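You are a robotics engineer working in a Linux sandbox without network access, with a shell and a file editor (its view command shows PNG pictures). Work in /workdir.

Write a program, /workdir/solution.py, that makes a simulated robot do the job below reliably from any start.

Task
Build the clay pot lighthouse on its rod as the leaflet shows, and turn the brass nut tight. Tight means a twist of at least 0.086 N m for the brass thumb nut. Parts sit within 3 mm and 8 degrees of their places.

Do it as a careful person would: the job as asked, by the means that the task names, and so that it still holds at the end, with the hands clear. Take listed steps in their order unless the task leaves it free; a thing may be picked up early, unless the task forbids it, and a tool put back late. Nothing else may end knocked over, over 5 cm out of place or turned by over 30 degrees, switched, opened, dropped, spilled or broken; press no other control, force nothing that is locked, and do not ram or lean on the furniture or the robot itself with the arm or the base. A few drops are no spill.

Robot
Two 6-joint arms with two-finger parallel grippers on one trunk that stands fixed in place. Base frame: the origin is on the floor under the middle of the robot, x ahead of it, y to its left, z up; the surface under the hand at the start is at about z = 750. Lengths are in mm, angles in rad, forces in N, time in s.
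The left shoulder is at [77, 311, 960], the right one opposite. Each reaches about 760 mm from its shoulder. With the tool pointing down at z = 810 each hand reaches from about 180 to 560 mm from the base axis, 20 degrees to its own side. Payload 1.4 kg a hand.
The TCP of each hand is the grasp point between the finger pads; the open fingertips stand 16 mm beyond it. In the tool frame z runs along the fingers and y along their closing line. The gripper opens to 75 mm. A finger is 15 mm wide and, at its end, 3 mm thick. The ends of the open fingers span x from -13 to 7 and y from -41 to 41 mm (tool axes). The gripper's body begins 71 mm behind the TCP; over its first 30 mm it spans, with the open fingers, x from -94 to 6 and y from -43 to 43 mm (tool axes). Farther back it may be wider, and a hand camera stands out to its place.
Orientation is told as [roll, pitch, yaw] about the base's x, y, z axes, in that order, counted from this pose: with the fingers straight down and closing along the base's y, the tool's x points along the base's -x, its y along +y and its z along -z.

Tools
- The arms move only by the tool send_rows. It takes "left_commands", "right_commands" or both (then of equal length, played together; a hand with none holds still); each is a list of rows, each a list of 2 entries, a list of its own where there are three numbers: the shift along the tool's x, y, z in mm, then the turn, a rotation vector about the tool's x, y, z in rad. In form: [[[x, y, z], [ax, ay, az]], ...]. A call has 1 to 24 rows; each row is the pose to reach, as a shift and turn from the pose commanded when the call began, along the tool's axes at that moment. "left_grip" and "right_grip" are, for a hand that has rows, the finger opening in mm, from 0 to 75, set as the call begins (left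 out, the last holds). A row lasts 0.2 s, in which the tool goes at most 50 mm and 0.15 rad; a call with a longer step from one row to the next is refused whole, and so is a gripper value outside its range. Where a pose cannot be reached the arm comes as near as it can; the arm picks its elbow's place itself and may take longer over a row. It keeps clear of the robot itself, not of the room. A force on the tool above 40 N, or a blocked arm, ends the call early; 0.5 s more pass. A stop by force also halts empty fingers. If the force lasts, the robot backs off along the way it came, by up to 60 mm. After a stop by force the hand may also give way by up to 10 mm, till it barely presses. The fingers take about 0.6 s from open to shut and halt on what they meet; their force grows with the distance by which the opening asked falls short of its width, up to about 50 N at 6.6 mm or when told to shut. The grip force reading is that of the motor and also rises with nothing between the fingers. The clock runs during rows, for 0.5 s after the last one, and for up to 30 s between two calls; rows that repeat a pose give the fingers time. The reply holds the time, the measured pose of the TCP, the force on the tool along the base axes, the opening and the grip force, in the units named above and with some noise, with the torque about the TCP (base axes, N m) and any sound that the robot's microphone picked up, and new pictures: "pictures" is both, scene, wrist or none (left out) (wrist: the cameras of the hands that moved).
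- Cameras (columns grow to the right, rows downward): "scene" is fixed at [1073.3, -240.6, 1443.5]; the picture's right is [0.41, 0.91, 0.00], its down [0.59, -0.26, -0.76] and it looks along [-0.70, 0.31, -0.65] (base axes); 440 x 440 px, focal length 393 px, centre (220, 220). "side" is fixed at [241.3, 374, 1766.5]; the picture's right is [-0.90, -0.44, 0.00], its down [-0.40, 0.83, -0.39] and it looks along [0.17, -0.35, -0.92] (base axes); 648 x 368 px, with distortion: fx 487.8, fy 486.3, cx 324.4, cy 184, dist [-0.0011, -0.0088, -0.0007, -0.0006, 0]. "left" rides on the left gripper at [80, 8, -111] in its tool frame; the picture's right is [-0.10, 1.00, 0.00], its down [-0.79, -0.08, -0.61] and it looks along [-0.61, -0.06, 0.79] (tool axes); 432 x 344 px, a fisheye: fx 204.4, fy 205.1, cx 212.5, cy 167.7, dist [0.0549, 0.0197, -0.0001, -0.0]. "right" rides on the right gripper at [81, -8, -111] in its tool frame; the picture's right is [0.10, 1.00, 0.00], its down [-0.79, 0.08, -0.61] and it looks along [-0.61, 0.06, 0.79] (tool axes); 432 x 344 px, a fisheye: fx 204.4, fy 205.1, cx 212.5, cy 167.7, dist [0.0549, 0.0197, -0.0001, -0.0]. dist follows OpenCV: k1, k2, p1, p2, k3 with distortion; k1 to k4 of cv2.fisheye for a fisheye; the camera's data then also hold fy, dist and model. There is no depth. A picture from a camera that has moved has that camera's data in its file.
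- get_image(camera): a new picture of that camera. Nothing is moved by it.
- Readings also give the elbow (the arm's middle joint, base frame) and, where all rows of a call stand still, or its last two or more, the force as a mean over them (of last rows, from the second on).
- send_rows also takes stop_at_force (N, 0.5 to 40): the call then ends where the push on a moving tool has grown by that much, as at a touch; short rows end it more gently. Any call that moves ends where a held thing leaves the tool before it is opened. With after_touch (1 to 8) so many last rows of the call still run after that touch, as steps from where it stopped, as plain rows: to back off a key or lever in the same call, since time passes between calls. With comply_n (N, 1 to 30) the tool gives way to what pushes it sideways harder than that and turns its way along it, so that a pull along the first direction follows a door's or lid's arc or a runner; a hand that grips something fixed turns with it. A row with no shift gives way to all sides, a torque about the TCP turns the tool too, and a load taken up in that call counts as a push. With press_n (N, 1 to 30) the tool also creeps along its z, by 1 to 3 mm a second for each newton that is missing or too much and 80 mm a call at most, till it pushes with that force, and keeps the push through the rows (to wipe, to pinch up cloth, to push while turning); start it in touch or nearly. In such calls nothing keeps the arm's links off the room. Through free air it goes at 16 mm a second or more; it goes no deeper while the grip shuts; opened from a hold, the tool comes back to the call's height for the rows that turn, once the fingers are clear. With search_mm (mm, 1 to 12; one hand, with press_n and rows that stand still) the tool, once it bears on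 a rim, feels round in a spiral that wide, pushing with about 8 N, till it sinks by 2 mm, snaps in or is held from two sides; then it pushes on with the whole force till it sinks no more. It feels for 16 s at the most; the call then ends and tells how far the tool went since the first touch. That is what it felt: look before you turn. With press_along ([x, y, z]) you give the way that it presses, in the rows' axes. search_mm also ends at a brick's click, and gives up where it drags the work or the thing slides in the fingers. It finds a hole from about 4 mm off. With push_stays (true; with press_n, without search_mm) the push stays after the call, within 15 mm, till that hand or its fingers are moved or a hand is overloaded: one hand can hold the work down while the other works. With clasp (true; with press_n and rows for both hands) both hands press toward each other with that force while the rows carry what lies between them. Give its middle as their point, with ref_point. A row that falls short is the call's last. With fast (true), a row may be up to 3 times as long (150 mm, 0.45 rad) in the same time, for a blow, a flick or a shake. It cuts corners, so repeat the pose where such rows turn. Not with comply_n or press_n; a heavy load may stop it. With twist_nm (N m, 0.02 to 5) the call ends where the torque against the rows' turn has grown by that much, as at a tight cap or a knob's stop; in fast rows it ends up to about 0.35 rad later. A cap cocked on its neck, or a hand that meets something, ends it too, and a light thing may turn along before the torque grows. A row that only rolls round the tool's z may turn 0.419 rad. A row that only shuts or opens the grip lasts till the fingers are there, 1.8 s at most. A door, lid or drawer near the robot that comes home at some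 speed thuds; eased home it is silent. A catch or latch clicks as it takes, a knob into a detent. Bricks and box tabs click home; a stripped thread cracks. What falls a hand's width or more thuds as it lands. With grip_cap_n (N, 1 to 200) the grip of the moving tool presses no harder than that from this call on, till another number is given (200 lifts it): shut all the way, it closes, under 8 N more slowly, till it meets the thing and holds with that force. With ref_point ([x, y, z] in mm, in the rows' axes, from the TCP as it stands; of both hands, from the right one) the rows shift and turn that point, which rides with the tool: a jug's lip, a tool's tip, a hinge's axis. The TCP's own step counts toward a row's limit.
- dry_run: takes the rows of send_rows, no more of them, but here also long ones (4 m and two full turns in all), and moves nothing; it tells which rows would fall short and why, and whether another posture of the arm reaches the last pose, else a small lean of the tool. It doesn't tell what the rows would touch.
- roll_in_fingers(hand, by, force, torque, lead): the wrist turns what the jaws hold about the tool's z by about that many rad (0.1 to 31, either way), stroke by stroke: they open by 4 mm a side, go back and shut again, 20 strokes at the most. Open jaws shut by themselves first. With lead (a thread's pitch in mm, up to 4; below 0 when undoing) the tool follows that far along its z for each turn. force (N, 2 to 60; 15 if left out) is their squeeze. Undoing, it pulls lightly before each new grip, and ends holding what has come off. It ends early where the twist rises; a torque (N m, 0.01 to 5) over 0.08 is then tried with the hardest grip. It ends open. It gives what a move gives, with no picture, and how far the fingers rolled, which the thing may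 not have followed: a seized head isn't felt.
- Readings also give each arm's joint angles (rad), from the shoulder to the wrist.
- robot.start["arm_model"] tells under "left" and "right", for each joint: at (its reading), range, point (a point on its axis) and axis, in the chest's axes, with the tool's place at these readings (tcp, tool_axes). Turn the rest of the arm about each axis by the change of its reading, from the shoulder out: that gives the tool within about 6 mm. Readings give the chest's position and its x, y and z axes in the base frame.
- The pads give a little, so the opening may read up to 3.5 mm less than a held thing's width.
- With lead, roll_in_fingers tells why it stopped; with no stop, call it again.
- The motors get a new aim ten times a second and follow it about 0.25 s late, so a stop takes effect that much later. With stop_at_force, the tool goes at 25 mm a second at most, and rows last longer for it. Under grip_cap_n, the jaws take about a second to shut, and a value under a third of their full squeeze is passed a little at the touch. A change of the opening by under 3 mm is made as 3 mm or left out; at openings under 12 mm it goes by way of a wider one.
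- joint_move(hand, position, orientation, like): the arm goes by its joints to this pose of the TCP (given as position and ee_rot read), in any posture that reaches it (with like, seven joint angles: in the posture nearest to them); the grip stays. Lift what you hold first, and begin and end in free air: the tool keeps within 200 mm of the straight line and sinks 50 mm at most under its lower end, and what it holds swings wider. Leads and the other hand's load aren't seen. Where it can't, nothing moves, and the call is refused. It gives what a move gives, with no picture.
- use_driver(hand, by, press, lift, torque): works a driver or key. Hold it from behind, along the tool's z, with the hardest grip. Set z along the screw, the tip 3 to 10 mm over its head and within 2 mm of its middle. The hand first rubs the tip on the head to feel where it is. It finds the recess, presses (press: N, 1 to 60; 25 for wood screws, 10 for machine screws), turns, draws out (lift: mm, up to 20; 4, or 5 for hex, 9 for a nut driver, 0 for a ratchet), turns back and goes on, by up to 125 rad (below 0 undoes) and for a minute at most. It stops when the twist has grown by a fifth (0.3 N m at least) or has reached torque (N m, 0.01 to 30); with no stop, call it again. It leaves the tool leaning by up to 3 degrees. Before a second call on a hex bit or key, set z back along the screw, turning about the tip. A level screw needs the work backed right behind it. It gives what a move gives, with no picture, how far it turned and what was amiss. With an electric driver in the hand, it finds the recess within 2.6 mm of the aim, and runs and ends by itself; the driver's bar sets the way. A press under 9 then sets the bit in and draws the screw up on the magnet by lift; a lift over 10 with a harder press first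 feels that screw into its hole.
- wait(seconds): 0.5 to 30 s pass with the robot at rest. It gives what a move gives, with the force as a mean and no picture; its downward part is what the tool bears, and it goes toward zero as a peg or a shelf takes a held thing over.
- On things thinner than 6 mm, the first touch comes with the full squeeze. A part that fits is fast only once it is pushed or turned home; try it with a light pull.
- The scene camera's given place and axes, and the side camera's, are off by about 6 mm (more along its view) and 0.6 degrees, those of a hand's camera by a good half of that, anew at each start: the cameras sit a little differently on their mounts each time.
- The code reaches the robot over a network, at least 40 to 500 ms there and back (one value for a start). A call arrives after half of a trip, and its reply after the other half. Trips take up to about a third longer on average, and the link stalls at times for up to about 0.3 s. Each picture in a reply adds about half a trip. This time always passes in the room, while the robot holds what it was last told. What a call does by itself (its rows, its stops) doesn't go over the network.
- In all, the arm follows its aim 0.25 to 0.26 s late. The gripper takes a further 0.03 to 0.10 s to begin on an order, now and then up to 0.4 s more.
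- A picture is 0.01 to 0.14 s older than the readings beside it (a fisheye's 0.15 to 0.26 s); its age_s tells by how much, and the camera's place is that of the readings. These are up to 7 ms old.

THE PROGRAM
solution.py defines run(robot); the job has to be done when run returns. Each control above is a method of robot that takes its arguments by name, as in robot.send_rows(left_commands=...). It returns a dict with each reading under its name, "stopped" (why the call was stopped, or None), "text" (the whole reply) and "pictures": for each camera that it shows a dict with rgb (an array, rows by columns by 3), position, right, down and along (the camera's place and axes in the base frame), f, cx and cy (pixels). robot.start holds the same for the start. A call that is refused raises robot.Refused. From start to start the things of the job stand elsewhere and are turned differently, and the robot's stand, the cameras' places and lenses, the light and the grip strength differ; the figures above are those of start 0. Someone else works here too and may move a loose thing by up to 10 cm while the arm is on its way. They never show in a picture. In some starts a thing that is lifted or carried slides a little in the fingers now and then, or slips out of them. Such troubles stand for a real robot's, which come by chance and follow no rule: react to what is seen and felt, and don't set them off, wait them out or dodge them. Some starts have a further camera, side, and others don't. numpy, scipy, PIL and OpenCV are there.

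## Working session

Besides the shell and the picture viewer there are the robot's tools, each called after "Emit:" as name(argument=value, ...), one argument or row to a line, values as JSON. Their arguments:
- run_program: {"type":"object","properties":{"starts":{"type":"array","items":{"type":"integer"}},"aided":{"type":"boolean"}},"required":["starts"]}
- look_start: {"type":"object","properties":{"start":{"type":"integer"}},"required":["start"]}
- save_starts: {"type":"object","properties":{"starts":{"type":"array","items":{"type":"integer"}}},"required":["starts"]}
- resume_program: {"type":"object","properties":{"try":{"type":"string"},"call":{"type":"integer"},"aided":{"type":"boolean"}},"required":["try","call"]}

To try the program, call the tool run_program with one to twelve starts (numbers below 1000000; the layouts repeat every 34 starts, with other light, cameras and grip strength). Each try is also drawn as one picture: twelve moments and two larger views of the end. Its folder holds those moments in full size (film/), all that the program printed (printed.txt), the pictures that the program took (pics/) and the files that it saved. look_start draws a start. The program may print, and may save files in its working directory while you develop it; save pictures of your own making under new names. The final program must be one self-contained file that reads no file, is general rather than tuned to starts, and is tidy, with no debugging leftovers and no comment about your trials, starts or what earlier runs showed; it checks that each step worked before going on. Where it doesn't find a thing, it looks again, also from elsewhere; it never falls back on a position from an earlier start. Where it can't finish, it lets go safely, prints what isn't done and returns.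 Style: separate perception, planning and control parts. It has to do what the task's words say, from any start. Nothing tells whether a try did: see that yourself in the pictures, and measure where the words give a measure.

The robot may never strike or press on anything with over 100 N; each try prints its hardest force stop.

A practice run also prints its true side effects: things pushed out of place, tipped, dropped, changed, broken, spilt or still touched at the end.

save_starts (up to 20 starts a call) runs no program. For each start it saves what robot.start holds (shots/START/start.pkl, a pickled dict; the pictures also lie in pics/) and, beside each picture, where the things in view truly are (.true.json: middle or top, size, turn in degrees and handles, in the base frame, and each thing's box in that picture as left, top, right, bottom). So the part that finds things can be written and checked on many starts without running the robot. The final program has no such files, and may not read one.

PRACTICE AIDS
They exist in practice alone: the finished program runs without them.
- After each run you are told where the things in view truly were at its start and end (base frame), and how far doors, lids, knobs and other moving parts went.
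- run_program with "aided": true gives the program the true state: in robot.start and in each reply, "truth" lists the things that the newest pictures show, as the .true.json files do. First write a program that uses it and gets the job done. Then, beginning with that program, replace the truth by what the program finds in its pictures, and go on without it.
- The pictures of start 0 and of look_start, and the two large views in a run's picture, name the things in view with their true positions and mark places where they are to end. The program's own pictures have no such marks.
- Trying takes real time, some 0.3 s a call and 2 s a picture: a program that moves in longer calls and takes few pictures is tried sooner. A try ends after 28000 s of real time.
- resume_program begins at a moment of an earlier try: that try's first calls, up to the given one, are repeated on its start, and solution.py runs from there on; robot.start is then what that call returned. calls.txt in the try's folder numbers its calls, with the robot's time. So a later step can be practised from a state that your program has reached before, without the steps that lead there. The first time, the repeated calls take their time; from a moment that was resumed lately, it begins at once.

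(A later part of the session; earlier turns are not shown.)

```bash
cd /workdir && cat src/3_world.py src/4_view.py
```

```text
# =============================================================================
# Perception
# =============================================================================

def spread(shifts, turns):
    """Standard deviations of a pose, from mm and degrees."""
    return np.r_[np.broadcast_to(shifts, 3), np.broadcast_to(turns, 3) * DEG]


ARM_MEAN = np.r_[np.zeros(12), np.array([0, 0.05, 0.1, 0.65, 1.7, 0]) * DEG]
ARM_SPREAD = np.r_[spread(9, 1.1), np.array([0.6, 0.6, 0.7, 3, 3, 3, 0, 0.04, 0.07, 0.35, 0.8, 0]) * DEG]
WOBBLE_SPREAD, WOBBLE_RANGE = spread(0.8, 0.2), 150.0
MOUNT_SPREAD, FIXED_CAMERA_SPREAD = spread(2.6, 0.3), spread(7, 0.6)
RESTING_SPREAD = spread((1, 1, 0.3), (0.1, 0.1, 0))


class World:
    """The poses of all things and the errors of the robot, as one Kalman filter.

    An arm's error is a nudge of its shoulder, an offset and a sag for each joint,
    and a wobble of the tool that is drawn anew as the arm travels. Cameras and
    bodies are nudges of an anchor pose, which is fixed in the room or to a parent.
    """

    def __init__(self, start):
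        self.slots, self.state, self.cov = {}, np.zeros(0), np.zeros((0, 0))
        self.anchor, self.parent, self.shape = {}, {}, {}
        self.reading = {hand: read_pose(start, hand) for hand in HANDS}
        self.opening = dict.fromkeys(HANDS, FULL_OPENING)
        for hand in HANDS:
            self._restart(hand + " arm", ARM_SPREAD, ARM_MEAN)
            self._restart(hand + " wobble", WOBBLE_SPREAD)
            self.put(hand + " fingers", self.pose(hand), np.zeros(6), hand, OPEN_FINGERS)
        for camera, picture in start["pictures"].items():
            if camera in HANDS:
                mount = inverse(self.reading[camera]) @ picture_pose(picture)
                self.put(camera + " camera", self.pose(camera) @ mount, MOUNT_SPREAD, camera)
            else:
                self.put(camera + " camera", picture_pose(picture), FIXED_CAMERA_SPREAD)

    def _restart(self, name, deviations, mean=0.0):
        if name not in self.slots:
            self.slots[name] = slice(len(self.state), len(self.state) + len(deviations))
            self.state, self.cov = (np.pad(a, (0, len(deviations))) for a in (self.state, self.cov))
        slot = self.slots[name]
        self.state[slot] = mean
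        self.cov[slot, :] = self.cov[:, slot] = 0
        self.cov[slot, slot] = np.diag(np.square(deviations))

    def put(self, name, pose, deviations, parent=None, shape=None):
        """Start a thing afresh at this pose; the deviations lie along its parent's axes."""
        self.anchor[name] = pose if parent is None else inverse(self.pose(parent)) @ pose
        self.parent[name] = parent
        self._restart(name, deviations)
        if shape is not None:
            self.shape[name] = shape

    def forget(self, name):
        self.shape.pop(name, None)

    def loosen(self, name, deviations):
        slot = self.slots[name]
        self.cov[slot, slot] += np.diag(np.square(deviations))

    def set_reading(self, hand, reading):
        kept = np.exp(-max(travel(difference(reading, self.reading[hand])) - 0.6, 0) / WOBBLE_RANGE)
        slot = self.slots[hand + " wobble"]
        self.state[slot] *= kept
        self.cov[slot, :] *= kept
        self.cov[:, slot] *= kept
        self.loosen(hand + " wobble", np.sqrt(1 - kept ** 2) * WOBBLE_SPREAD)
        self.reading[hand] = reading

    def joints(self, hand):
        return joints_for(SHOULDER[hand], self.reading[hand])

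    def _arm_errors(self, hand, joints):
        errors = self.state[self.slots[hand + " arm"]]
        torques = gravity_torques(link_frames(SHOULDER[hand], joints))
        return nudged(SHOULDER[hand], errors[:6]), errors[6:12] + errors[12:] * torques, torques

    def links(self, hand, joints):
        """Where the links truly are when the joints read so."""
        shoulder, offsets, _ = self._arm_errors(hand, joints)
        return link_frames(shoulder, joints + offsets)

    def solve(self, hand, tool):
        """The joint readings at which the tool truly has these poses."""
        shoulder = self._arm_errors(hand, np.zeros(6))[0]
        true = joints_for(shoulder, tool)
        joints = true - self._arm_errors(hand, true)[1]
        return true - self._arm_errors(hand, joints)[1]

    def pose(self, name):
        if name in HANDS:
            return nudged(self.links(name, self.joints(name))[-1], self.state[self.slots[name + " wobble"]])
        pose = nudged(self.anchor[name], self.state[self.slots[name]])
        return pose if self.parent[name] is None else self.pose(self.parent[name]) @ pose

    def locate(self, name):
        """A thing's pose, and the nudge that a change of the state gives it."""
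        gain = np.zeros((6, len(self.state)))
        if name in HANDS:
            joints = self.joints(name)
            shoulder, offsets, torques = self._arm_errors(name, joints)
            frames = link_frames(shoulder, joints + offsets)
            by_joint = jacobian(frames)
            gain[:, self.slots[name + " arm"]] = np.c_[carried(shoulder, frames[-1]), by_joint, by_joint * torques]
            gain[:, self.slots[name + " wobble"]] = np.eye(6)
            return nudged(frames[-1], self.state[self.slots[name + " wobble"]]), gain
        parent, parent_gain = (np.eye(4), gain) if self.parent[name] is None else self.locate(self.parent[name])
        pose = parent @ nudged(self.anchor[name], self.state[self.slots[name]])
        gain = carried(parent, pose) @ parent_gain
        gain[:, self.slots[name]] = np.kron(np.eye(2), parent[:3, :3])
        return pose, gain

    def between(self, name, reference):
        """Both poses, and the nudge of the first against the second for a change of the state."""
        (pose, gain), (base, base_gain) = self.locate(name), self.locate(reference)
        return pose, base, gain - carried(base, pose) @ base_gain

    def doubt(self, name, reference):
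        """The covariance of one thing's pose against another's."""
        gain = self.between(name, reference)[2]
        return gain @ self.cov @ gain.T

    def update(self, name, camera, first_guess, measure, windows):
        """Fit a body to a picture; measure(body, camera, window) gives information and pull."""
        prior = self.state.copy()
        floor = np.diag(np.square(np.repeat([0.2, 0.25 / self.shape[name].extent], 3)))
        gain = self.between(name, camera)[2]
        cross = self.cov @ gain.T
        self.state = prior + cross @ np.linalg.solve(gain @ cross + 1e-6 * floor, first_guess)
        for window in windows:
            pose, eye, gain = self.between(name, camera)
            information, pull, fit = measure(pose, eye, window)
            cross = self.cov @ gain.T
            blend = np.linalg.inv(np.eye(6) + information @ (gain @ cross + floor))
            self.state = prior + cross @ blend @ (pull + information @ gain @ (self.state - prior))
        cov = self.cov - cross @ blend @ information @ cross.T
        fitted, self.state = self.state, prior
        moved = gain @ (fitted - prior)
        surprise = moved @ np.linalg.solve(gain @ cross + floor, moved)
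        return fit * (surprise < 45), fitted, (cov + cov.T) / 2


# Mean and spread of log(red / green), log(blue / green) and log(green), less those of the board.
PALETTE = {
    "white": ((0.21, 0.14, 0.05), (0.05, 0.07, 0.42)),
    "black": ((0.16, 0.2, -1.0), (0.06, 0.09, 0.35)),
    "tan": ((0.3, -0.05, -0.05), (0.055, 0.08, 0.36)),
    "brown": ((0.4, -0.06, -0.75), (0.1, 0.11, 0.33)),
    "red": ((1.12, 0.08, -1.0), (0.22, 0.13, 0.4)),
    "yellow": ((0.32, -0.9, 0.12), (0.065, 0.33, 0.38)),
    "brass": ((0.39, -0.62, -0.35), (0.1, 0.26, 0.42)),
    "blue": ((-0.14, 0.52, -0.25), (0.07, 0.11, 0.35)),
}


class View:
    """One picture with its camera model, and what can be measured in it."""

    def __init__(self, camera, picture, world, board_tones):
        self.camera, self.picture = camera + " camera", picture
        self.hand = camera if camera in HANDS else None
        if self.hand:
            world.set_reading(camera, picture_pose(picture) @ inverse(world.anchor[self.camera]))
        self.readings, self.openings = dict(world.reading), dict(world.opening)
        self.pose = world.pose(self.camera)
        self.image = cv2.GaussianBlur(picture["rgb"].astype(np.float32), (0, 0), 0.6)
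        red, green, blue = np.moveaxis(np.log(self.image + 8), 2, 0)
        self.tones = np.dstack([red - green, blue - green, green])
        self.greenness = self.image @ np.float32([-0.7, 1, -0.3])
        self.on_board = (0.7 * red + 0.3 * blue < green - 0.1) & (blue < green - 0.1) & (red < green + 0.03)
        if self.on_board.sum() > 2500 or camera not in board_tones:
            board_tones[camera] = np.median(self.tones[self.on_board], 0) if self.on_board.any() else np.zeros(3)
        self.tones -= board_tones[camera].astype(np.float32)
        across, down = (cv2.Sobel(self.image, -1, *order) / 8 for order in ((1, 0), (0, 1)))
        tensor = np.dstack([(across * across).sum(2), (across * down).sum(2), (down * down).sum(2)])
        self.tensor = cv2.GaussianBlur(tensor, (0, 0), 0.8)
        self.likeness_maps = {}
        self.mask_robot(world)

    def project(self, points, eye=None):
        eye = self.pose if eye is None else eye
        seen = (points - eye[:3, 3]) @ eye[:3, :3]
        off_axis, k = np.hypot(seen[..., 0], seen[..., 1]) + 1e-9, self.picture.get("dist")
        if self.picture.get("model") == "fisheye":
            angle = np.arctan2(off_axis, seen[..., 2])
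            flat = seen[..., :2] * (angle * np.polyval([*k[::-1], 1], angle ** 2) / off_axis)[..., None]
        else:
            flat = seen[..., :2] / np.maximum(seen[..., 2:], 1)
            if k is not None:
                square = np.minimum(np.sum(flat ** 2, -1, keepdims=True), 1.5)
                skewed = 2 * flat * (flat @ [k[3], k[2]])[..., None] + square * [k[3], k[2]]
                flat = flat * np.polyval([k[4], k[1], k[0], 1], square) + skewed
        focal = self.picture["f"], self.picture.get("fy", self.picture["f"])
        return flat * focal + (self.picture["cx"], self.picture["cy"])

    @staticmethod
    def sample(image, pixels, way=cv2.INTER_LINEAR):
        grid = pixels.reshape(len(pixels), -1, 2).astype(np.float32)
        return cv2.remap(image, grid, None, way).reshape(pixels.shape[:-1] + image.shape[2:])

    def mask_robot(self, world):
        """Note for each pixel how far it sees before the robot is in the way."""
        rows, columns = self.image.shape[:2]
        self.free = np.zeros((rows, columns), np.float32)
        self.free[4:-4, 4:-4] = np.inf
        for hand in HANDS:
            frames = world.links(hand, joints_for(SHOULDER[hand], self.readings[hand]))
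            hulls = [place(frames[-1], corners) for corners in on_fingers(FINGER_CORNERS, self.openings[hand])]
            if hand == self.hand:
                own = world.pose(hand) @ inverse(frames[-1])
                for hull in hulls + [place(frames[-1], PALM_CORNERS)]:
                    self._cover(self.project(place(own, hull)), 0)
                continue
            for hull in hulls:
                self._cover(self.project(hull), length(hull.mean(0) - self.pose[:3, 3]) - 25)
            ring = turn(Z, np.arange(10) * np.pi / 5)[:, :3, 0]
            for centre, radius in zip(*arm_balls(frames)):
                way = centre - self.pose[:3, 3]
                if way @ self.pose[:3, 2] > 0.2 * length(way):
                    self._cover(self.project(place(pose_along(way, centre), radius * ring)), length(way))
        for piece in PLATFORM_PIECES:
            if np.all((piece - self.pose[:3, 3]) @ self.pose[:3, 2] > 0):
                self._cover(self.project(piece), length(piece - self.pose[:3, 3]).max())
        if self.hand:
            v, u = np.mgrid[:rows, :columns]
            self.free[np.hypot(u - columns / 2, v - rows / 2) > 0.54 * columns] = 0

    def _cover(self, pixels, distance):
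        patch = np.zeros(self.free.shape, np.uint8)
        hull = cv2.convexHull(np.clip(pixels, -2000, 2000).round().astype(np.int32))
        cv2.polylines(cv2.fillConvexPoly(patch, hull, 1), [hull], True, 1, 2)
        self.free[(patch > 0) & (self.free > distance)] = distance

    def shows(self, points, blockers=(), eye=None):
        """Which points are in the picture and hidden neither by the robot nor by the blockers."""
        centre = (self.pose if eye is None else eye)[:3, 3]
        if not len(points):
            return np.zeros(0, bool)
        seen = self.sample(self.free, self.project(points, eye), cv2.INTER_NEAREST) > length(points - centre)
        for shape, pose in blockers:
            way, middle = unit(points - centre), place(pose, shape.middle)[0] - centre
            near = seen & (length(np.cross(way, middle)) < shape.extent)
            if near.any():
                back = inverse(pose)
                seen[near] = ~shape.hides(place(back, points[near]), place(back, centre)[0])
        return seen

    def pixel_size(self, shape, pose):
        return length(place(pose, shape.middle)[0] - self.pose[:3, 3]) / self.picture["f"]

    def outline(self, shape, pose, blockers=(), eye=None):
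        """The visible edge points of a body and their tangents, in its own frame."""
        centre = (self.pose if eye is None else eye)[:3, 3]
        points, tangents = shape.outline(place(inverse(pose), centre)[0], 2.5 * self.pixel_size(shape, pose))
        seen = self.shows(place(pose, points), blockers, eye)
        return points[seen], tangents[seen]

    def skin(self, shape, pose, blockers=()):
        """The visible points on a body's faces, and the share of the faces that they stand for."""
        points = place(pose, shape.skin(place(inverse(pose), self.pose[:3, 3])[0]))
        seen = self.shows(points, blockers)
        return points[seen], seen.mean() if len(seen) else 0.0

    def linearise(self, points, pose, eye=None):
        """The pixels of points, and their change with a nudge of the body that bears them."""
        pixels = self.project(points[:, None] + np.vstack([np.zeros(3), 0.1 * np.eye(3)]), eye)
        by_shift = np.swapaxes(pixels[:, 1:] - pixels[:, :1], 1, 2) / 0.1
        return pixels[:, 0], np.concatenate([by_shift, np.cross((points - pose[:3, 3])[:, None], by_shift)], 2)

    def edge_lines(self, outline, pose, eye=None):
        """Pixels, their change with a nudge, and outward normals of an outline."""
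        pixels, change = self.linearise(place(pose, outline[0]), pose, eye)
        along = unit(np.einsum("nij,nj->ni", change[..., :3], outline[1] @ pose[:3, :3].T))
        normals = np.c_[-along[:, 1], along[:, 0]]
        return pixels, change, normals

    def seek_edges(self, pixels, normals, window, board):
        """How far along each normal the nearest good edge lies, and how sure it is."""
        steps = np.arange(-window - 1, window + 1.01, 0.5)
        line = pixels[:, None] + normals[:, None] * steps[:, None]
        beside = normals[:, None, ::-1] * (1, -1)
        image = self.greenness[..., None] if board else self.image
        profile = sum(self.sample(image, line + k * beside, cv2.INTER_CUBIC) for k in (-1, 0, 0, 1)) / 4
        if board:
            profile = cv2.GaussianBlur(profile, (0, 1), max(window / 5, 0.1))
            slope = 2 * max(window / 8, 1) * (profile[:, :-2] - profile[:, 2:])
        else:
            slope = length(profile[:, 2:] - profile[:, :-2])
        before, here, after = slope[:, :-2], slope[:, 1:-1], slope[:, 2:]
        merit = np.minimum(here, 25) * np.exp(-(steps[2:-2] / window) ** 2) * ((here >= before) & (here > after))
        best = np.arange(len(pixels)), merit.argmax(1)
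        bend = np.minimum(before[best] - 2 * here[best] + after[best], -1e-6)
        offset = steps[2:-2][best[1]] + np.clip(0.25 * (before[best] - after[best]) / bend, -0.5, 0.5)
        return offset, np.clip((here[best] - 2.5) / 8, 0, 1) * (merit[best] > 0)

    def measure(self, shape, outline, pose, eye, window, play=0.15):
        """What the edges tell about a nudge of the body: information, pull and the share that fits."""
        pixels, change, normals = self.edge_lines(outline, pose, eye)
        centre = self.project(place(pose, shape.middle), eye)
        normals *= np.where(np.sum(normals * (pixels - centre), 1) < 0, -1, 1)[:, None]
        offset, sure = self.seek_edges(pixels, normals, window, shape is BOARD)
        # The last three unknowns are a shift and a swelling of the outline that no pose explains.
        rows = np.c_[np.einsum("ni,nij->nj", normals, change), normals, np.ones(len(pixels))]
        slack = np.diag(np.r_[np.zeros(6), 1 / np.square([play, play, 0.25])])
        noise = max(0.5, window / 4)
        weights = sure / (1 + (offset / (0.4 * window)) ** 2) ** 2 / noise ** 2
        full, pull = rows.T @ (rows * weights[:, None]) + slack, rows.T @ (weights * offset)
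        fold = full[:6, 6:] @ np.linalg.inv(full[6:, 6:])
        fit = np.mean(np.minimum(2 * sure, 1) * np.exp(-(offset / 0.9) ** 2))
        return full[:6, :6] - fold @ full[6:, :6], pull[:6] - fold @ pull[6:], fit

    def likeness(self, colours):
        """For each pixel, how well it matches one of these colours."""
        if colours not in self.likeness_maps:
            misfit = np.min([np.square((self.tones - np.float32(mean)) / np.float32(deviation)).sum(2)
                             for mean, deviation in map(PALETTE.get, colours)], 0)
            self.likeness_maps[colours] = 1 / (1 + np.square(misfit / 7))
        return self.likeness_maps[colours]

    def rate(self, shape, colours, pose, nudges, blockers):
        """Edge support, own colour and colour round about for nudges of a body, and its visible share."""
        outline, (skin, share) = self.outline(shape, pose, blockers), self.skin(shape, pose, blockers)
        if len(outline[0]) < 8 or len(skin) < 3:
            return np.zeros((3, len(nudges))), 0.0
        pixels, change, normals = self.edge_lines(outline, pose)
        skin_pixels, skin_change = self.linearise(skin, pose)
        rim = cv2.convexHull(pixels.astype(np.float32), returnPoints=False)[:, 0]
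        outward = unit(pixels[rim] - self.project(place(pose, shape.middle)))
        moved = pixels[:, None] + np.swapaxes(change @ nudges.T, 1, 2)
        inside = skin_pixels[:, None] + np.swapaxes(skin_change @ nudges.T, 1, 2)
        own, around = (self.sample(self.likeness(colours), where).mean(0)
                       for where in (inside, moved[rim] + 3 * outward[:, None]))
        return np.array([self.edge_support(moved, normals), own, around]), share

    def edge_support(self, pixels, normals):
        """The mean strength of edges that run as expected, for each placing (second axis) of an outline."""
        uu, uv, vv = np.moveaxis(self.sample(self.tensor, pixels), -1, 0)
        a, b = normals[:, :1], normals[:, 1:]
        return np.mean(np.maximum(2 * (uu * a * a + 2 * uv * a * b + vv * b * b) - uu - vv, 0) / (uu + vv + 12), 0)
```

```bash
cd /workdir && cat src/5_perceive.py
```

```text
BASE = "base"
DEBUG = []
LOG = lambda *a: None
LEAST_MERIT = 0.45
STILL = np.zeros((1, 6))
SHAPES = {BASE: DISC, **{part.name: part.shape for part in PARTS}}
REVERSIBLE = {part.name for part in PARTS if part.reversible}
COLOURS = {BASE: ("blue",), **{part.name: part.colours for part in PARTS}}


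class Perception:
    """Finds the things in pictures and keeps the world up to date."""

    def __init__(self, start):
        self.world = World(start)
        self.board_tones = {}
        self.misses = dict.fromkeys(SHAPES, 0)      # pictures in a row that should have shown a body
        self.tumbled = set()

    def view(self, camera, picture):
        return View(camera, picture, self.world, self.board_tones)

    def blockers(self, but=None):
        world = self.world
        return [(shape, world.pose(name)) for name, shape in world.shape.items()
                if name != but and isinstance(shape, Solid)]

    def find_board(self, views):
        """Lay the board's outline over the green that the pictures show at its height."""
        cell = 8.0
        grid = np.stack(np.meshgrid(np.arange(0, 1000, cell), np.arange(-800, 800, cell), [BOARD_TOP]), -1)[:, :, 0]
        green = np.any([view.sample(view.on_board.astype(np.float32), view.project(grid)) > 0.5 for view in views], 0)
        points, best = grid[green], (0, None)
        for heading in np.arange(-90, 90, 1.5) * DEG:
            local = place(turn(Z, -heading), points)[:, :2]
            edges = np.arange(-1300, 1300, cell)
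            counts = np.histogram2d(*local.T, (edges, edges))[0]
            covered = cv2.boxFilter(counts, -1, tuple(int(2 * half / cell) | 1 for half in BOARD_HALF[::-1]),
                                    normalize=False, borderType=cv2.BORDER_CONSTANT)
            if covered.max() > best[0]:
                centre = edges[0] + cell * (np.argwhere(covered > 0.995 * covered.max()).mean(0) + 0.5)
                best = covered.max(), turn(Z, heading) @ shift(*centre, BOARD_TOP)
        if best[0] * cell ** 2 < np.prod(BOARD_HALF):
            return False
        self.world.put("board", best[1], spread((25, 25, 0), (0, 0, 3)), shape=BOARD)
        return True

    def _fit(self, view, name, windows, first_guess=np.zeros(6), least_fit=0.3, outline=None):
        """Fit a body's edges to the picture, and take the result in if enough of them are there."""
        world, shape, blockers = self.world, self.world.shape[name], self.blockers(name)

        def measure(pose, eye, window):
            edges = outline or view.outline(shape, pose, blockers, eye)
            if len(edges[0]) < 8:
                return np.zeros((6, 6)), np.zeros(6), 0.0
            return view.measure(shape, edges, pose, eye, window)

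        fit, state, cov = world.update(name, view.camera, first_guess, measure, windows)
        if fit >= least_fit:
            world.state, world.cov = state, cov
            view.pose = world.pose(view.camera)
        return fit

    def fit_fingers(self, hand, pictures):
        """Learn where a hand's camera sits from its open fingers, which stay sharp in the mean picture."""
        view = self.view(hand, {**pictures[-1], "rgb": np.mean([picture["rgb"] for picture in pictures], 0)})
        return self._fit(view, hand + " fingers", (12, 9, 7, 5, 3, 2, 2), least_fit=0.6,
                         outline=OPEN_FINGERS.outline(None, 3.0))

    def revisit(self, view):
        """Put the world back to the readings at which the picture was taken."""
        if view.hand:
            self.world.set_reading(view.hand, view.readings[view.hand])
        view.pose = self.world.pose(view.camera)

    def fit_board(self, view):
        world = self.world
        pose = world.pose("board")
        outline = view.outline(BOARD, pose)
        if len(outline[0]) < 20:
            return 0.0
        change = view.edge_lines(outline, pose)[1]
        doubt = np.sqrt(np.einsum("nij,jk,nik->n", change, world.doubt("board", view.camera), change).max())
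        windows = [w for w in (48, 32, 22, 15, 10, 7, 5, 3) if w < 2.5 * doubt] + [3, 2, 2]
        return self._fit(view, "board", windows, least_fit=0.4)

    def fit_body(self, view, name):
        """Look for a body near where it is expected; None if the picture cannot show it."""
        world, shape = self.world, self.world.shape[name]
        pose, doubt = world.pose(name), world.doubt(name, view.camera)
        pixel, change = view.linearise(place(pose, shape.middle), pose)
        if not np.all(np.abs(pixel[0] - np.array(view.free.shape[::-1]) / 2) < view.free.shape[::-1]):
            return None
        scatter = change[0] @ doubt @ change[0].T
        deviations, axes = np.linalg.eigh(scatter + 0.1 * np.eye(2))
        counts = np.clip(np.ceil(3.5 * np.sqrt(deviations)), 1, 24).astype(int)
        steps = np.array(list(itertools.product(*(np.linspace(-3.5, 3.5, 2 * n + 1) for n in counts))))
        nudges = (steps * np.sqrt(deviations)) @ axes.T @ np.linalg.solve(scatter + 0.1 * np.eye(2), change[0] @ doubt)
        (edges, own, around), share = view.rate(shape, COLOURS[name], pose, nudges, self.blockers(name))
        if share < 0.2:
            return None
        best = np.argmax(edges + 0.5 * (own - around) - 0.01 * np.sum(steps ** 2, 1))
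        swing = np.sqrt(np.trace(doubt[3:, 3:])) * shape.extent / view.pixel_size(shape, pose)
        windows = [w for w in (8, 6, 4) if w < 2 * swing] + [3, 2, 2]
        least = 0.4
        found = own[best] > 0.3 and self._fit(view, name, windows, nudges[best], least) >= least
        if DEBUG: DEBUG.append((name, view.camera, share, edges[best], own[best], around[best], found))
        return found if found or share > 0.7 else None

    def track(self, view, first=()):
        """Take in all that a picture shows; gives the names of the bodies seen."""
        world, seen = self.world, set()
        self.fit_board(view)
        bodies = [name for name in COLOURS if name in world.shape and (world.parent[name] != BASE or name in first)]
        for name in sorted(bodies, key=lambda name: name not in first):
            found = self.fit_body(view, name)
            if found is not None:
                self.misses[name] = 0 if found else self.misses[name] + 1
            if found:
                seen.add(name)
        return seen

    def ground(self, point):
        """The height of the top under a point, and the way out over the board's nearest edge."""
        board = self.world.pose("board")
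        local = place(inverse(board), point)[0, :2]
        beyond = np.abs(local) - BOARD_HALF
        side = beyond.argmax()
        return TABLE_TOP if beyond[side] > 0 else BOARD_TOP, abs(beyond[side]), np.sign(local[side]) * board[:3, side]

    def spots(self, name, shape, views, count):
        """Places on and round the board where the views agree on a patch of the body's colour."""
        cell, reach, board = 3.0, BOARD_HALF + 130, self.world.pose("board")
        flat = np.meshgrid(np.arange(-reach[0], reach[0], cell), np.arange(-reach[1], reach[1], cell))
        grid = place(board, np.dstack(flat + (np.full(flat[0].shape, 0.5 * shape.height - 2),)))
        votes, weights = np.zeros(grid.shape[:2]), np.zeros(grid.shape[:2])
        for view in views:
            eye = view.pose[:3, 3]
            pixels, distance = view.project(grid), length(grid - eye)
            weight = (view.sample(view.free, pixels, cv2.INTER_NEAREST) > distance) * view.picture["f"] / distance
            vote = view.sample(view.likeness(COLOURS[name][:1]), pixels)
            # A colour that is common beside the board tells little there.
            behind = eye + (grid - eye) * (eye[2] - BOARD_TOP) / (eye[2] - grid[0, 0, 2])
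            beside = np.any(np.abs(place(inverse(board), behind)[..., :2]) > BOARD_HALF - 2, -1)
            if np.any(beside & (weight > 0)):
                vote[beside] *= (1 - vote[beside & (weight > 0)].mean()) ** 2
            votes, weights = votes + weight * vote, weights + weight
        votes /= weights + 0.15
        inner, outer = (cv2.GaussianBlur(votes, (0, 0), k * shape.radius / cell) for k in (0.4, 1.3))
        patch, spots = inner - 0.9 * outer, []
        for other in self.world.shape.keys() & COLOURS.keys() - {name}:
            if self.world.parent[other] is None:
                body = DISC if other == BASE else self.world.shape[other]
                patch[body.distance(place(inverse(self.world.pose(other)), grid)) < 3] = 0
        for _ in range(count):
            best = np.unravel_index(patch.argmax(), patch.shape)
            if patch[best] < 0.06:
                break
            spots.append(grid[best])
            patch[length(grid - grid[best]) < shape.radius + 12] = 0
        return spots

    def attitudes(self, name, shape, spot):
        """Poses in which a body could rest at a spot, each with its freedom and how unusual it is."""
        top, to_edge, outward = self.ground(spot)
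        at_edge = to_edge < 1.3 * shape.extent and name != BASE
        reversible = name in REVERSIBLE
        leans = [lean for lean in shape.resting_leans() if name != BASE and 0 < lean < (2 if reversible else 4)]
        options = [(0.0, 0.0, top, 0.0)]
        rare = 0.04 if at_edge or top < BOARD_TOP or name in self.tumbled else 0.15
        for lean in leans:
            headings = np.arange(0, 180 if reversible else 360, 22.5) if lean < 3.1 else [0]
            options += [(lean, heading * DEG, top, rare + 0.12 * (lean > 2.1)) for heading in headings]
        if at_edge:
            heading = np.arctan2(outward[1], outward[0])
            options += [(lean * DEG, heading, TABLE_TOP, 0.03) for lean in (13, 22, 33, 45, 65)]
        for lean, heading, top, unusual in options:
            axis = turn(Z, heading)[:3, :3] @ (np.sin(lean), 0, np.cos(lean))
            pose = pose_along(axis, (*spot[:2], top + shape.depth(lean))) @ shift(*-shape.middle)
            lying = 0.1 < lean < 3.1
            if at_edge and lean > 0:
                freedom = spread(4, (9, 9, 9))
            else:
                freedom = spread((5, 5, 3 if lying else 0.4), (1, 1, 12) if lying else 0.2)
            yield pose, freedom, unusual

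    def _merit(self, name, shape, pose, views, blockers, nudges=None):
        """How well a pose, or each nudge of it, explains the views, of which some may be blocked."""
        merits, weights = [], []
        for view in views:
            (edges, own, around), share = view.rate(shape, COLOURS[name], pose, STILL if nudges is None else nudges, blockers)
            if nudges is None and share > 0:
                edges = (edges + view.measure(shape, view.outline(shape, pose, blockers), pose, view.pose, 2)[2]) / 2
            merits.append(edges * np.minimum(own / 0.6, 1) + 0.5 * (own - around))
            weights.append(share / view.pixel_size(shape, pose) * (0.4 + max(merits[-1].max(), 0)))
        return np.dot(weights, merits) / (sum(weights) + 0.02)

    def _settle_pose(self, shape, guess, freedom, views, blockers):
        """Fit one pose to the edges of several views whose cameras are known."""
        pose, prior = guess, np.diag(1 / np.square(freedom + 1e-6))
        for window in (4, 3, 2, 2):
            information, pull = prior.copy(), -prior @ difference(pose, guess)
            for view in views:
                outline = view.outline(shape, pose, blockers)
                if len(outline[0]) >= 8:
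                    more, harder, _ = view.measure(shape, outline, pose, view.pose, window, play=0.6)
                    information, pull = information + more, pull + harder
            pose = nudged(pose, np.linalg.solve(information, pull))
        return pose

    def examine(self, name, spot, views):
        """The merit, pose and freedom of the best way in which the body can be at a spot."""
        shape, blockers = SHAPES[name], self.blockers(name)
        upright = shift(*spot[:2], BOARD_TOP)
        worth = [view.skin(shape, upright, blockers)[1] / view.pixel_size(shape, upright) for view in views]
        views = [views[k] for k in np.argsort(worth)[::-1][:6] if worth[k] > 0]
        if not views:
            return 0.0, upright, RESTING_SPREAD
        steps = np.arange(-1, 1.001, 1 / round(2 + 0.3 * shape.radius)) * (5 + 0.7 * shape.radius)
        nudges = np.array([(x, y, 0, 0, 0, 0) for x in steps for y in steps])
        tried = []
        for pose, freedom, unusual in self.attitudes(name, shape, spot):
            merits = self._merit(name, shape, pose, views, blockers, nudges)
            tried.append((merits.max() - unusual, nudged(pose, nudges[merits.argmax()]), freedom, unusual))
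            if not 0.15 < tried[0][0] < 1.1:
                break
        results = []
        for _, guess, freedom, unusual in sorted(tried[1:], key=lambda entry: -entry[0])[:3] + tried[:1]:
            pose = self._settle_pose(shape, guess, freedom, views, blockers)
            results.append((self._merit(name, shape, pose, views, blockers)[0] - unusual, pose, freedom))
        return max(results, key=lambda entry: entry[0])

    def search(self, names, views):
        """Find bodies anywhere on or near the board; gives the names of those found."""
        world, offers, found = self.world, [], set()
        for name in names:
            world.forget(name)
        for name in names:
            for spot in self.spots(name, SHAPES[name], views, 6):
                offers.append((name, *self.examine(name, spot, views)))
                if offers[-1][1] > 1.0:
                    break
        if DEBUG: DEBUG.append(offers)
        for name, merit, pose, freedom in sorted(offers, key=lambda offer: -offer[1]):
            middle = place(pose, SHAPES[name].middle)
            taken = any(world.shape[other].distance(place(inverse(world.pose(other)), middle)) < 4 for other in found)
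            if name not in found and not taken and merit > LEAST_MERIT:
                self._accept(name, pose, freedom)
                found.add(name)
        return found

    def _accept(self, name, pose, freedom):
        self.world.put(name, pose, np.minimum(freedom, spread(2.5, 6)), shape=STAND if name == BASE else SHAPES[name])
        self.misses[name] = 0

    def confirm(self, name, near_view, other_views):
        """Check from near by that a part is there, and how it stands or lies."""
        world, shape = self.world, SHAPES[name]
        pose = world.pose(name)
        middle = place(pose, shape.middle)[0]
        merit, best, freedom = self.examine(name, middle, [near_view] + other_views)
        near_merit = self._merit(name, shape, best, [near_view], self.blockers(name))[0]
        LOG(f"confirm {name} merit {merit:.2f} near {near_merit:.2f} axis {best[:3, 2].round(2)} was {pose[:3, 2].round(2)} off {(place(best, shape.middle)[0] - middle).round(1)}")
        if near_merit < LEAST_MERIT:
            return False
        same_way = best[:3, 2] @ pose[:3, 2]
        if (abs(same_way) if name in REVERSIBLE else same_way) < np.cos(7 * DEG) or self.misses[name] or length(place(best, shape.middle)[0] - middle) > 5:
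            self._accept(name, best, freedom)
            self.fit_body(near_view, name)
        return True

    def calibrate(self, views):
        """Take in the board and the bodies of earlier pictures."""
        now = dict(self.world.reading)
        self.world.cov *= 2      # the same pictures may have been taken in before
        for view in views:
            self.revisit(view)
            self.track(view)
        for hand in HANDS:
            self.world.set_reading(hand, now[hand])
```

```bash
cd /workdir && cat src/6_plan.py src/7_arms.py
```

```text
# =============================================================================
# Planning
# =============================================================================

HOVER = 55.0           # the hand looks at a part from this far before it takes it
LIFT = 45.0
TRAVEL_MARGIN = 24.0
FLIP = turn(X, np.pi)


class Space:
    """All that one arm has to keep clear of, with its fingers at one opening."""

    def __init__(self, world, hand, opening, ignore=(), other_joints=None, floor=None, fingers=True, daring=0.0):
        self.world, self.hand, self.floor = world, hand, floor
        balls = np.vstack(on_fingers(FINGER_BALLS, opening)) if fingers else np.zeros((0, 4))
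        self.tips = np.flatnonzero(balls[:, 2] >= 0)
        board = world.pose("board")
        self.to_board = inverse(board)
        self.things = [(box, inverse(shift(*daring * board[:3, 0]) @ board @ pose)) for box, pose in SURROUNDINGS]
        self.things += [(PLATFORM, np.eye(4))] + [(ARM_FOOT, inverse(SHOULDER[side])) for side in HANDS]
        for name in world.shape.keys() & SHAPES.keys() - set(ignore):
            shape, pose = SHAPES[name], world.pose(name)
            if world.parent[name] == hand:
                balls = np.vstack([balls, np.r_[place(inverse(world.pose(hand)) @ pose, shape.middle)[0], shape.extent]])
            else:
                self.things += [(shape, inverse(pose))] + [(ROD, inverse(pose))] * (name == BASE)
        self.balls, self.other = balls, None
        if other_joints is not None:
            frames = world.links(OTHER[hand], np.reshape(other_joints, (-1, 6)))
            centres, radii = arm_balls(frames)
            paw = place(frames[-1], np.array([(-8, 0, -5), (-20, 30, -38), (-20, -30, -38)], float))
            self.other = (np.concatenate([centres, paw], 1).reshape(-1, 3),
                          np.tile(np.r_[radii, 42, 32, 32], len(paw)) + 12)

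    def clearance(self, joints):
        """The least distance to anything; the fingertips may come 9 mm nearer to the ground."""
        frames = self.world.links(self.hand, joints)
        centres, radii = arm_balls(frames)
        points = np.concatenate([place(frames[-1], self.balls[:, :3]), centres[..., 4:, :]], -2)
        radii = np.r_[self.balls[:, 3], radii[4:]]
        gaps = np.minimum(points[..., 2] - (self.floor or TABLE_TOP), BOARD_SLAB.distance(place(self.to_board, points)))
        gaps[..., self.tips] += 9
        for shape, to_thing in self.things:
            gaps = np.minimum(gaps, shape.distance(place(to_thing, points)))
        if self.other is not None:
            centres, others = self.other
            squares = np.sum(points ** 2, -1)[..., None] + np.sum(centres ** 2, 1) - 2 * points @ centres.T
            gaps = np.minimum(gaps, np.min(np.sqrt(np.abs(squares)) - others, -1))
        return np.min(gaps - radii, -1)

    def cost(self, tools, wanted=14.0, least=3.0):
        """For sequences of tool poses (last axis but two): inf if unfit, else a cost for tight spots."""
        joints = self.world.solve(self.hand, tools)
        room = joint_room(joints).min(-1)
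        cost = np.where(room > 0.04, np.square(np.maximum(0.3 - room, 0) / 0.12), np.inf)
        fit = np.isfinite(cost)
        if fit.any():
            gap = self.clearance(joints[fit]).min(-1)
            cost[fit] += np.where(gap > least, np.square(np.maximum(wanted - gap, 0) / 4), np.inf)
        return cost

    def route(self, start, goal):
        """Joint waypoints from start to goal: the shortest clear way over a set of spare poses."""
        ends = self.world.links(self.hand, np.array([start, goal]))[-1]
        at_ends = self.clearance(np.array([start, goal])) - 1

        def is_clear(joints):
            tips = self.world.links(self.hand, joints)[-1][..., None, :3, 3]
            needed = np.minimum(np.min(at_ends + 0.2 * length(tips - ends[:, :3, 3]), -1), TRAVEL_MARGIN)
            return self.clearance(joints) >= needed

        spare = [shift(z=up) @ end @ shift(z=-back) for end in ends for up in (0, 50, 120, 200) for back in (0, 50, 110)]
        spare += [shift(x, y * SIDE[self.hand], z) @ attitude(heading * SIDE[self.hand] * DEG, 42 * DEG)
                  for x, y, z, heading in itertools.product((340, 430, 510), (-40, 90, 220, 350, 480), (900, 1000, 1080), (-40, 10))]
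        spare = self.world.solve(self.hand, np.array(spare))
        spare = spare[joint_room(spare) > 0.06]
        nodes = np.vstack([start, goal, spare[is_clear(spare)]])
        spans = length((nodes[:, None] - nodes) * (450, 400, 330, 200, 170, 110))
        graph, checked = spans + 40, set()
        for _ in range(400):
            before = dijkstra(graph, indices=0, return_predecessors=True)[1]
            if before[1] < 0:
                break
            way = [1]
            while way[0] != 0:
                way.insert(0, before[way[0]])
            for a, b in set(zip(way, way[1:])) - checked:
                if not is_clear(np.linspace(nodes[a], nodes[b], int(spans[a, b] / 12) + 3)).all():
                    graph[a, b] = graph[b, a] = 0
                    break
                checked.add((a, b))
            else:
                return nodes[way]
        return None


@dataclass
class Grasp:
    hand: str
    hold: np.ndarray       # the tool's pose in the part's frame
    flipped: bool          # a part with like ends is taken as standing on its other end
    tight: bool            # there is little room, so the fingers open less
    cost: float
    set_down: np.ndarray = None    # where the part has to go first if this hand cannot build it in


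def turned_over(part):
    return shift(z=part.shape.height) @ FLIP


def open_width(part, tight=False):
    return min(part.width + (16 if tight else 28), FULL_OPENING)


def hover_over(tool):
    """The pose from which the hand comes down on a grasp."""
    pose = tool.copy()
    pose[..., :3, 3] += HOVER * unit((0, 0, 1.6) - tool[..., :3, 2])
    return pose


def backed_off(tool, distance=60.0):
    """The pose to which the open hand draws back from the rod."""
    pose = tool.copy()
    pose[..., :3, 3] += (0, 0, 14) - distance * unit(tool[..., :3, 2] * (1, 1, 0))
    return pose


def rod_heights(part):
    """Heights of the part's foot over the board: clear over the rod, just before it enters, and home."""
    return ROD_TOP + 20 + part.shape.extent - part.shape.height / 2, ROD_TOP + 5 - part.bore, part.seat


class Planner:
    """Chooses grasps, ways and places to look from."""

    HEADINGS = np.arange(-180, 180, 7.5) * DEG

    def __init__(self, world):
        self.world = world

    def on_rod(self, height, spin, hold):
        """The tool's pose when the part that it holds is on the rod's axis."""
        return shift(*self.world.pose(BASE)[:2, 3], BOARD_TOP + height) @ turn(Z, spin) @ hold

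    def mount_poses(self, part, spin, hold):
        top, entry, seat = rod_heights(part)
        poses = [self.on_rod(height, spin, hold) for height in (top, entry, (entry + seat) / 2, seat)]
        return np.stack(poses + [backed_off(poses[-1])], -3)

    def mount_spin(self, hand, part, hold):
        """The best turn about the rod for a held part, and its cost."""
        space = Space(self.world, hand, part.width, ignore=[part.name], fingers=False)
        poses = self.mount_poses(part, self.HEADINGS, hold)
        cost = space.cost(poses, wanted=8, least=0.5)
        # The other hand's camera judges best what this one's cannot if the two look across each other.
        ahead = unit(poses[:, 0, :2, 2])
        from_other = unit(self.world.pose(BASE)[:2, 3] - SHOULDER[OTHER[hand]][:2, 3])
        cost += 3 * np.square(np.maximum(ahead @ from_other, 0))
        if part is NUT:
            for ahead in (3, 6, 9):
                cost += 3 * np.isinf(np.roll(cost, ahead))
        return self.HEADINGS[cost.argmin()], cost.min()

    def _holds(self, part):
        """The ways to hold a part, without their spin about its axis, each with its cost."""
        for lean, back in itertools.product(np.r_[4:28:8, 28:68:4, 72:116:8], (0, 4, 8, 11)):
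            cosine, sine = np.cos(lean * DEG), np.sin(lean * DEG)
            height = part.grip + max(16 - back, 0) * max(cosine, 0) + 6.5 * sine
            cost = min(((lean - part.lean) / 9) ** 2, 4 + abs(lean - part.lean) / 15) + (back / 6) ** 2
            yield shift(z=height) @ attitude(0, lean * DEG) @ shift(z=-back), cost

    def grasps(self, part, pose, tight=False):
        """For each hand and way to hold the part, the best grasp of it at this pose; cheapest first."""
        holds, own_cost = map(np.array, zip(*self._holds(part)))
        spun, found = turn(Z, self.HEADINGS) @ holds[:, None], []
        for hand, flipped in itertools.product(HANDS, (False, True)[:1 + part.reversible]):
            tools = (pose @ turned_over(part) if flipped else pose) @ spun
            from_above = (tools[..., 2, 2] < -0.3) & (np.abs(tools[..., 2, 1]) < 0.5)
            if not from_above.any():
                continue
            chosen, cost = tools[from_above], np.full(from_above.shape, np.inf)
            stages = np.stack([chosen, hover_over(chosen), shift(z=LIFT) @ chosen], 1)
            space = Space(self.world, hand, open_width(part, tight), ignore=[part.name], daring=20 * tight)
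            wrist = np.nan_to_num(self.world.solve(hand, chosen)[:, 4:])
            cost[from_above] = (space.cost(stages, least=5 if tight else 8) + 8 * tight
                                + np.square(chosen[:, 2, 1] / 0.25) + 0.5 * np.sum(wrist ** 2, 1))
            found += [Grasp(hand, spun[k, row.argmin()], flipped, tight, row.min() + own_cost[k])
                      for k, row in enumerate(cost) if np.isfinite(row.min())]
        if not tight and min((grasp.cost for grasp in found), default=np.inf) > 8:
            found += self.grasps(part, pose, tight=True)
        return sorted(found, key=lambda grasp: grasp.cost)

    def direct(self, part, pose):
        """The best grasp with which the part can go straight onto the rod."""
        best = None
        for grasp in self.grasps(part, pose):
            if best and grasp.cost > best.cost:
                break
            grasp.cost += self.mount_spin(grasp.hand, part, grasp.hold)[1]
            if grasp.cost < (best.cost if best else np.inf):
                best = grasp
        return best

    def free_spots(self, part):
        """Clear places on the board, those that are handy for both arms first."""
        world = self.world
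        local = [(x, y, 0) for x in np.arange(-120, 121, 30) for y in np.arange(-300, 301, 30)]
        spots = place(world.pose("board"), np.array(local, float))
        gaps = np.full(len(spots), 110.0)
        for name in world.shape.keys() & SHAPES.keys() - {part.name}:
            if world.parent[name] is None:
                gaps = np.minimum(gaps, SHAPES[name].distance(place(inverse(world.pose(name)), spots)))
        reach = np.max([length(spots[:, :2] - SHOULDER[hand][:2, 3]) for hand in HANDS], 0)
        order = np.argsort(np.maximum(reach, 480) + 3 * np.maximum(370 - spots[:, 0], 0) - 1.5 * gaps)
        return [spots[k] for k in order if gaps[k] > part.shape.extent + 30]

    def set_downs(self, hand, part, hold, spot):
        """Poses in which a held part can be left at a spot, upright ones first."""
        space = Space(self.world, hand, open_width(part), ignore=[part.name])
        for lean in [lean for lean in part.shape.resting_leans() if lean < 2.1]:
            for heading in (np.arange(-180, 180, 30) * DEG if lean > 0 else [0]):
                poses = (shift(*spot[:2], BOARD_TOP + part.shape.depth(lean)) @ turn(Z, heading) @ turn(Y, lean)
                         @ turn(Z, self.HEADINGS) @ shift(*-part.shape.middle))
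                tools = poses @ hold
                cost = space.cost(np.stack([tools, hover_over(tools), shift(z=LIFT) @ tools], 1), least=7)
                cost += np.square(tools[:, 2, 1] / 0.25)
                if np.isfinite(cost.min()):
                    yield poses[cost.argmin()], cost.min()

    def fetch(self, part):
        """A grasp that builds the part in, or else one that moves it to where that can be done."""
        pose = self.world.pose(part.name)
        best = self.direct(part, pose)
        if best and best.cost < 14:
            return best
        grasps = self.grasps(part, pose)
        firsts = [grasp for hand in HANDS for grasp in [grasp for grasp in grasps if grasp.hand == hand][:2]]
        for spot, first in itertools.product(self.free_spots(part)[:24:3], firsts):
            for put, cost in sorted(self.set_downs(first.hand, part, first.hold, spot), key=lambda entry: entry[1])[:4]:
                second = self.direct(part, put)
                if second and first.cost + cost + second.cost + 6 < (best.cost if best else np.inf):
                    best = replace(first, cost=first.cost + cost + second.cost + 6, set_down=put)
                    if cost + second.cost < 8:
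                        return best
        return best

    def viewpoints(self, hand, target, aside, distances, heights):
        """Tool poses whose camera sees the target about so far aside of the way that the fingers point."""
        heading, distance, height = np.array(list(itertools.product(self.HEADINGS[::2], distances, heights))).T
        sight = np.arctan2(distance, height)
        lean = np.clip(sight - aside, 16 * DEG, 56 * DEG)
        tools = attitude(heading, lean)
        eyes = target + np.c_[-distance * np.cos(heading), -distance * np.sin(heading), height]
        tools[:, :3, 3] = eyes - tools[:, :3, :3] @ self.world.anchor[hand + " camera"][:3, 3]
        return tools, np.hypot(distance, height) + 400 * np.abs(sight - aside - lean)

    def look_at(self, hand, target, floor, roll=0.0):
        """Poses from which to look down at a place, the nearest first."""
        tools, distance = self.viewpoints(hand, target, 14 * DEG, np.arange(60, 620, 40), np.arange(140, 440, 35))
        tools = tools @ turn(Z, roll)
        space = Space(self.world, hand, FULL_OPENING, floor=floor)
        cost = space.cost(tools[:, None], wanted=40, least=30) + distance / 25
        return tools[np.argsort(cost)[:np.isfinite(cost).sum()]]

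    def observe_from(self, hand, busy):
        """Poses from which to watch the rod's tip while the other hand works at the busy poses."""
        world, tip = self.world, place(self.world.pose(BASE), np.array([0, 0, ROD_TOP]))[0]
        tools, distance = self.viewpoints(hand, tip, 32 * DEG, np.arange(230, 560, 40), (40, 90, 140))
        space = Space(world, hand, FULL_OPENING, other_joints=world.solve(OTHER[hand], busy))
        across = np.abs(unit(tools[:, :2, 2]) @ unit(busy[0, :2, 1]))
        cost = space.cost(tools[:, None], wanted=40, least=22) + distance / np.maximum(across, 0.2) ** 2 / 60
        return tools[np.argsort(cost)[:np.isfinite(cost).sum()]]

    def rest_poses(self, hand, busy=None):
        """Poses on the arm's own side, out of the other hand's way."""
        tools = np.array([shift(x, y * SIDE[hand], 1060) @ attitude(heading * SIDE[hand] * DEG, 30 * DEG)
                          for x, y, heading in ((360, 380, -10), (330, 470, 10), (250, 560, 40))])
        others = None if busy is None else self.world.solve(OTHER[hand], busy)
        cost = Space(self.world, hand, FULL_OPENING, other_joints=others).cost(tools[:, None], wanted=40)
        return tools[np.argsort(cost, kind="stable")[:np.isfinite(cost).sum()]]

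    def nut_sweep(self, hand, hold):
        """The widest span of turns about the rod, from its left end to its right, that the hand can make."""
        space = Space(self.world, hand, open_width(NUT), ignore=[NUT.name], fingers=False)
        tools = np.stack([self.on_rod(height, self.HEADINGS, hold) for height in (NUT.seat - 4, ROD_TOP + 16)], 1)
        joints = self.world.solve(hand, tools)
        fit = (space.cost(tools, least=12) < 3) & np.all(np.abs(np.nan_to_num(joints[..., 4])) < 1.15, 1)
        runs = [list(group) for good, group in itertools.groupby(range(len(fit)), lambda k: fit[k]) if good]
        if not runs:
            return 0.0, 0.0
        widest = self.HEADINGS[max(runs, key=len)]
        middle, half = widest.mean(), min(np.ptp(widest) / 2, 65 * DEG)
        return middle + half, middle - half


# =============================================================================
# Control
# =============================================================================

class Trouble(Exception):
    """A step did not work out."""


class Arms:
    """Moves the arms by rows and passes their readings on to the world."""

    def __init__(self, robot, world):
        self.robot, self.world, self.reply = robot, world, robot.start
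        self.aim = dict(world.reading)

    def _note(self, reply):
        self.reply = reply
        for hand in HANDS:
            self.world.set_reading(hand, read_pose(reply, hand))
            self.world.opening[hand] = reply[hand + "_gripper_width"]

    def send(self, hand, aims, opening=None, squeeze=None):
        """Play poses, given as the motors read them, one to a row."""
        options = {key: value for key, value in ((hand + "_grip", opening), ("grip_cap_n", squeeze)) if value is not None}
        for first in range(0, len(aims), 24):
            chunk = aims[first:first + 24]
            rows = [to_vector(inverse(self.aim[hand]) @ aim).reshape(2, 3).tolist() for aim in chunk]
            try:
                self._note(self.robot.send_rows(**{hand + "_commands": rows}, **options))
            except self.robot.Refused as refusal:
                raise Trouble(f"a move was refused: {refusal}") from refusal
            self.aim[hand], options = chunk[-1], {}
            if self.reply["stopped"]:
                self.aim = dict(self.world.reading)
                raise Trouble(f"the {hand} arm stopped: {self.reply['stopped']}")
            if "out of reach" in self.reply["text"]:
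                LOG("short", [l for l in self.reply["text"].split("\n") if "reach" in l])
                self.aim[hand] = self.world.reading[hand]
                if length(difference(chunk[-1], self.aim[hand])[:3]) > 12:
                    raise Trouble(f"the {hand} arm fell short")

    def grip(self, hand, opening, squeeze=None):
        self.send(hand, [self.aim[hand]], opening, squeeze)

    def glide(self, hand, waypoints, pace=38.0, opening=None, squeeze=None, wait=False):
        """Follow joint waypoints at so many mm a row, leading each joint by its friction."""
        start = self.world.joints(hand)
        corners = np.vstack([start, waypoints])
        if np.isnan(corners).any():
            raise Trouble(f"a pose is out of the {hand} arm's reach")
        way = np.vstack([np.linspace(a, b, 24, endpoint=False) for a, b in zip(corners, corners[1:])] + [corners[-1]])
        tools = link_frames(SHOULDER[hand], way)[-1]
        turns = Rotation.from_matrix(tools[1:, :3, :3] @ np.swapaxes(tools[:-1, :3, :3], 1, 2)).magnitude()
        clock = np.cumsum(np.r_[0, np.maximum(length(np.diff(tools[:, :3, 3], axis=0)) / pace, turns / 0.122) + 1e-9])
        strides = np.minimum(0.4 * np.arange(np.ceil(clock[-1] + 0.8), 0, -1), 1)
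        times = np.cumsum(strides) / strides.sum() * clock[-1]
        joints = np.stack([np.interp(times, clock, column) for column in way.T], 1)
        lead = np.nan_to_num(joints_for(SHOULDER[hand], self.aim[hand]) - start)
        aims = [self.aim[hand]] * wait
        for before, now in zip(np.vstack([start, joints]), joints):
            lead = np.clip(lead + now - before, -FRICTION_LAG, FRICTION_LAG)
            aims += self._steps(aims[-1] if aims else self.aim[hand], link_frames(SHOULDER[hand], now + lead)[-1])
        self.send(hand, aims, opening, squeeze)

    @staticmethod
    def _steps(last, aim):
        """As many rows as it takes to get from one aim to the next."""
        step = difference(aim, last)
        count = int(max(length(step[:3]) / 49, length(step[3:]) / 0.148)) + 1
        return [nudged(last, step * (k + 1) / count) for k in range(count)]

    def joints_at(self, hand, tools):
        """The joints for true tool poses near the present one, where its wobble still holds."""
        world = self.world
        here, wobble = world.pose(hand), world.state[world.slots[hand + " wobble"]]
        return world.solve(hand, np.array([
            nudged(tool, -wobble * np.exp(-travel(difference(tool, here)) / WOBBLE_RANGE)) for tool in tools]))

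    def line(self, hand, *tools, **options):
        """Move straight from pose to pose."""
        poses = [self.world.pose(hand)]
        for tool in tools:
            last, step = poses[-1], difference(tool, poses[-1])
            count = int(travel(step) / 20) + 1
            poses += [nudged(last, step * (k + 1) / count) for k in range(count)]
        self.glide(hand, self.joints_at(hand, poses[1:]), **options)

    def settle(self, hand, error, across, along):
        """Shift the aim till the error, a function that gives mm, is small across and along the vertical."""
        for _ in range(6):
            miss = error()
            if length(miss[:2]) <= across and abs(miss[2]) <= along:
                break
            self.send(hand, [shift(*0.7 * np.clip(miss, -8, 8)) @ self.aim[hand]])

    def pressing(self, hand, tool, force):
        """The aim at which the soft joints hold the tool at its pose while it presses straight down."""
        joints = self.joints_at(hand, [tool])[0]
        if np.isnan(joints).any():
            raise Trouble(f"a pose is out of the {hand} arm's reach")
        torques = -force * jacobian(link_frames(SHOULDER[hand], joints))[2] / 1000
        return link_frames(SHOULDER[hand], joints + torques / STIFFNESS)[-1]

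    def press_through(self, hand, tools, forces):
        aims = [self.aim[hand]]
        for tool, force in zip(tools, forces):
            aims += self._steps(aims[-1], self.pressing(hand, tool, force))
        self.send(hand, aims[1:])
```

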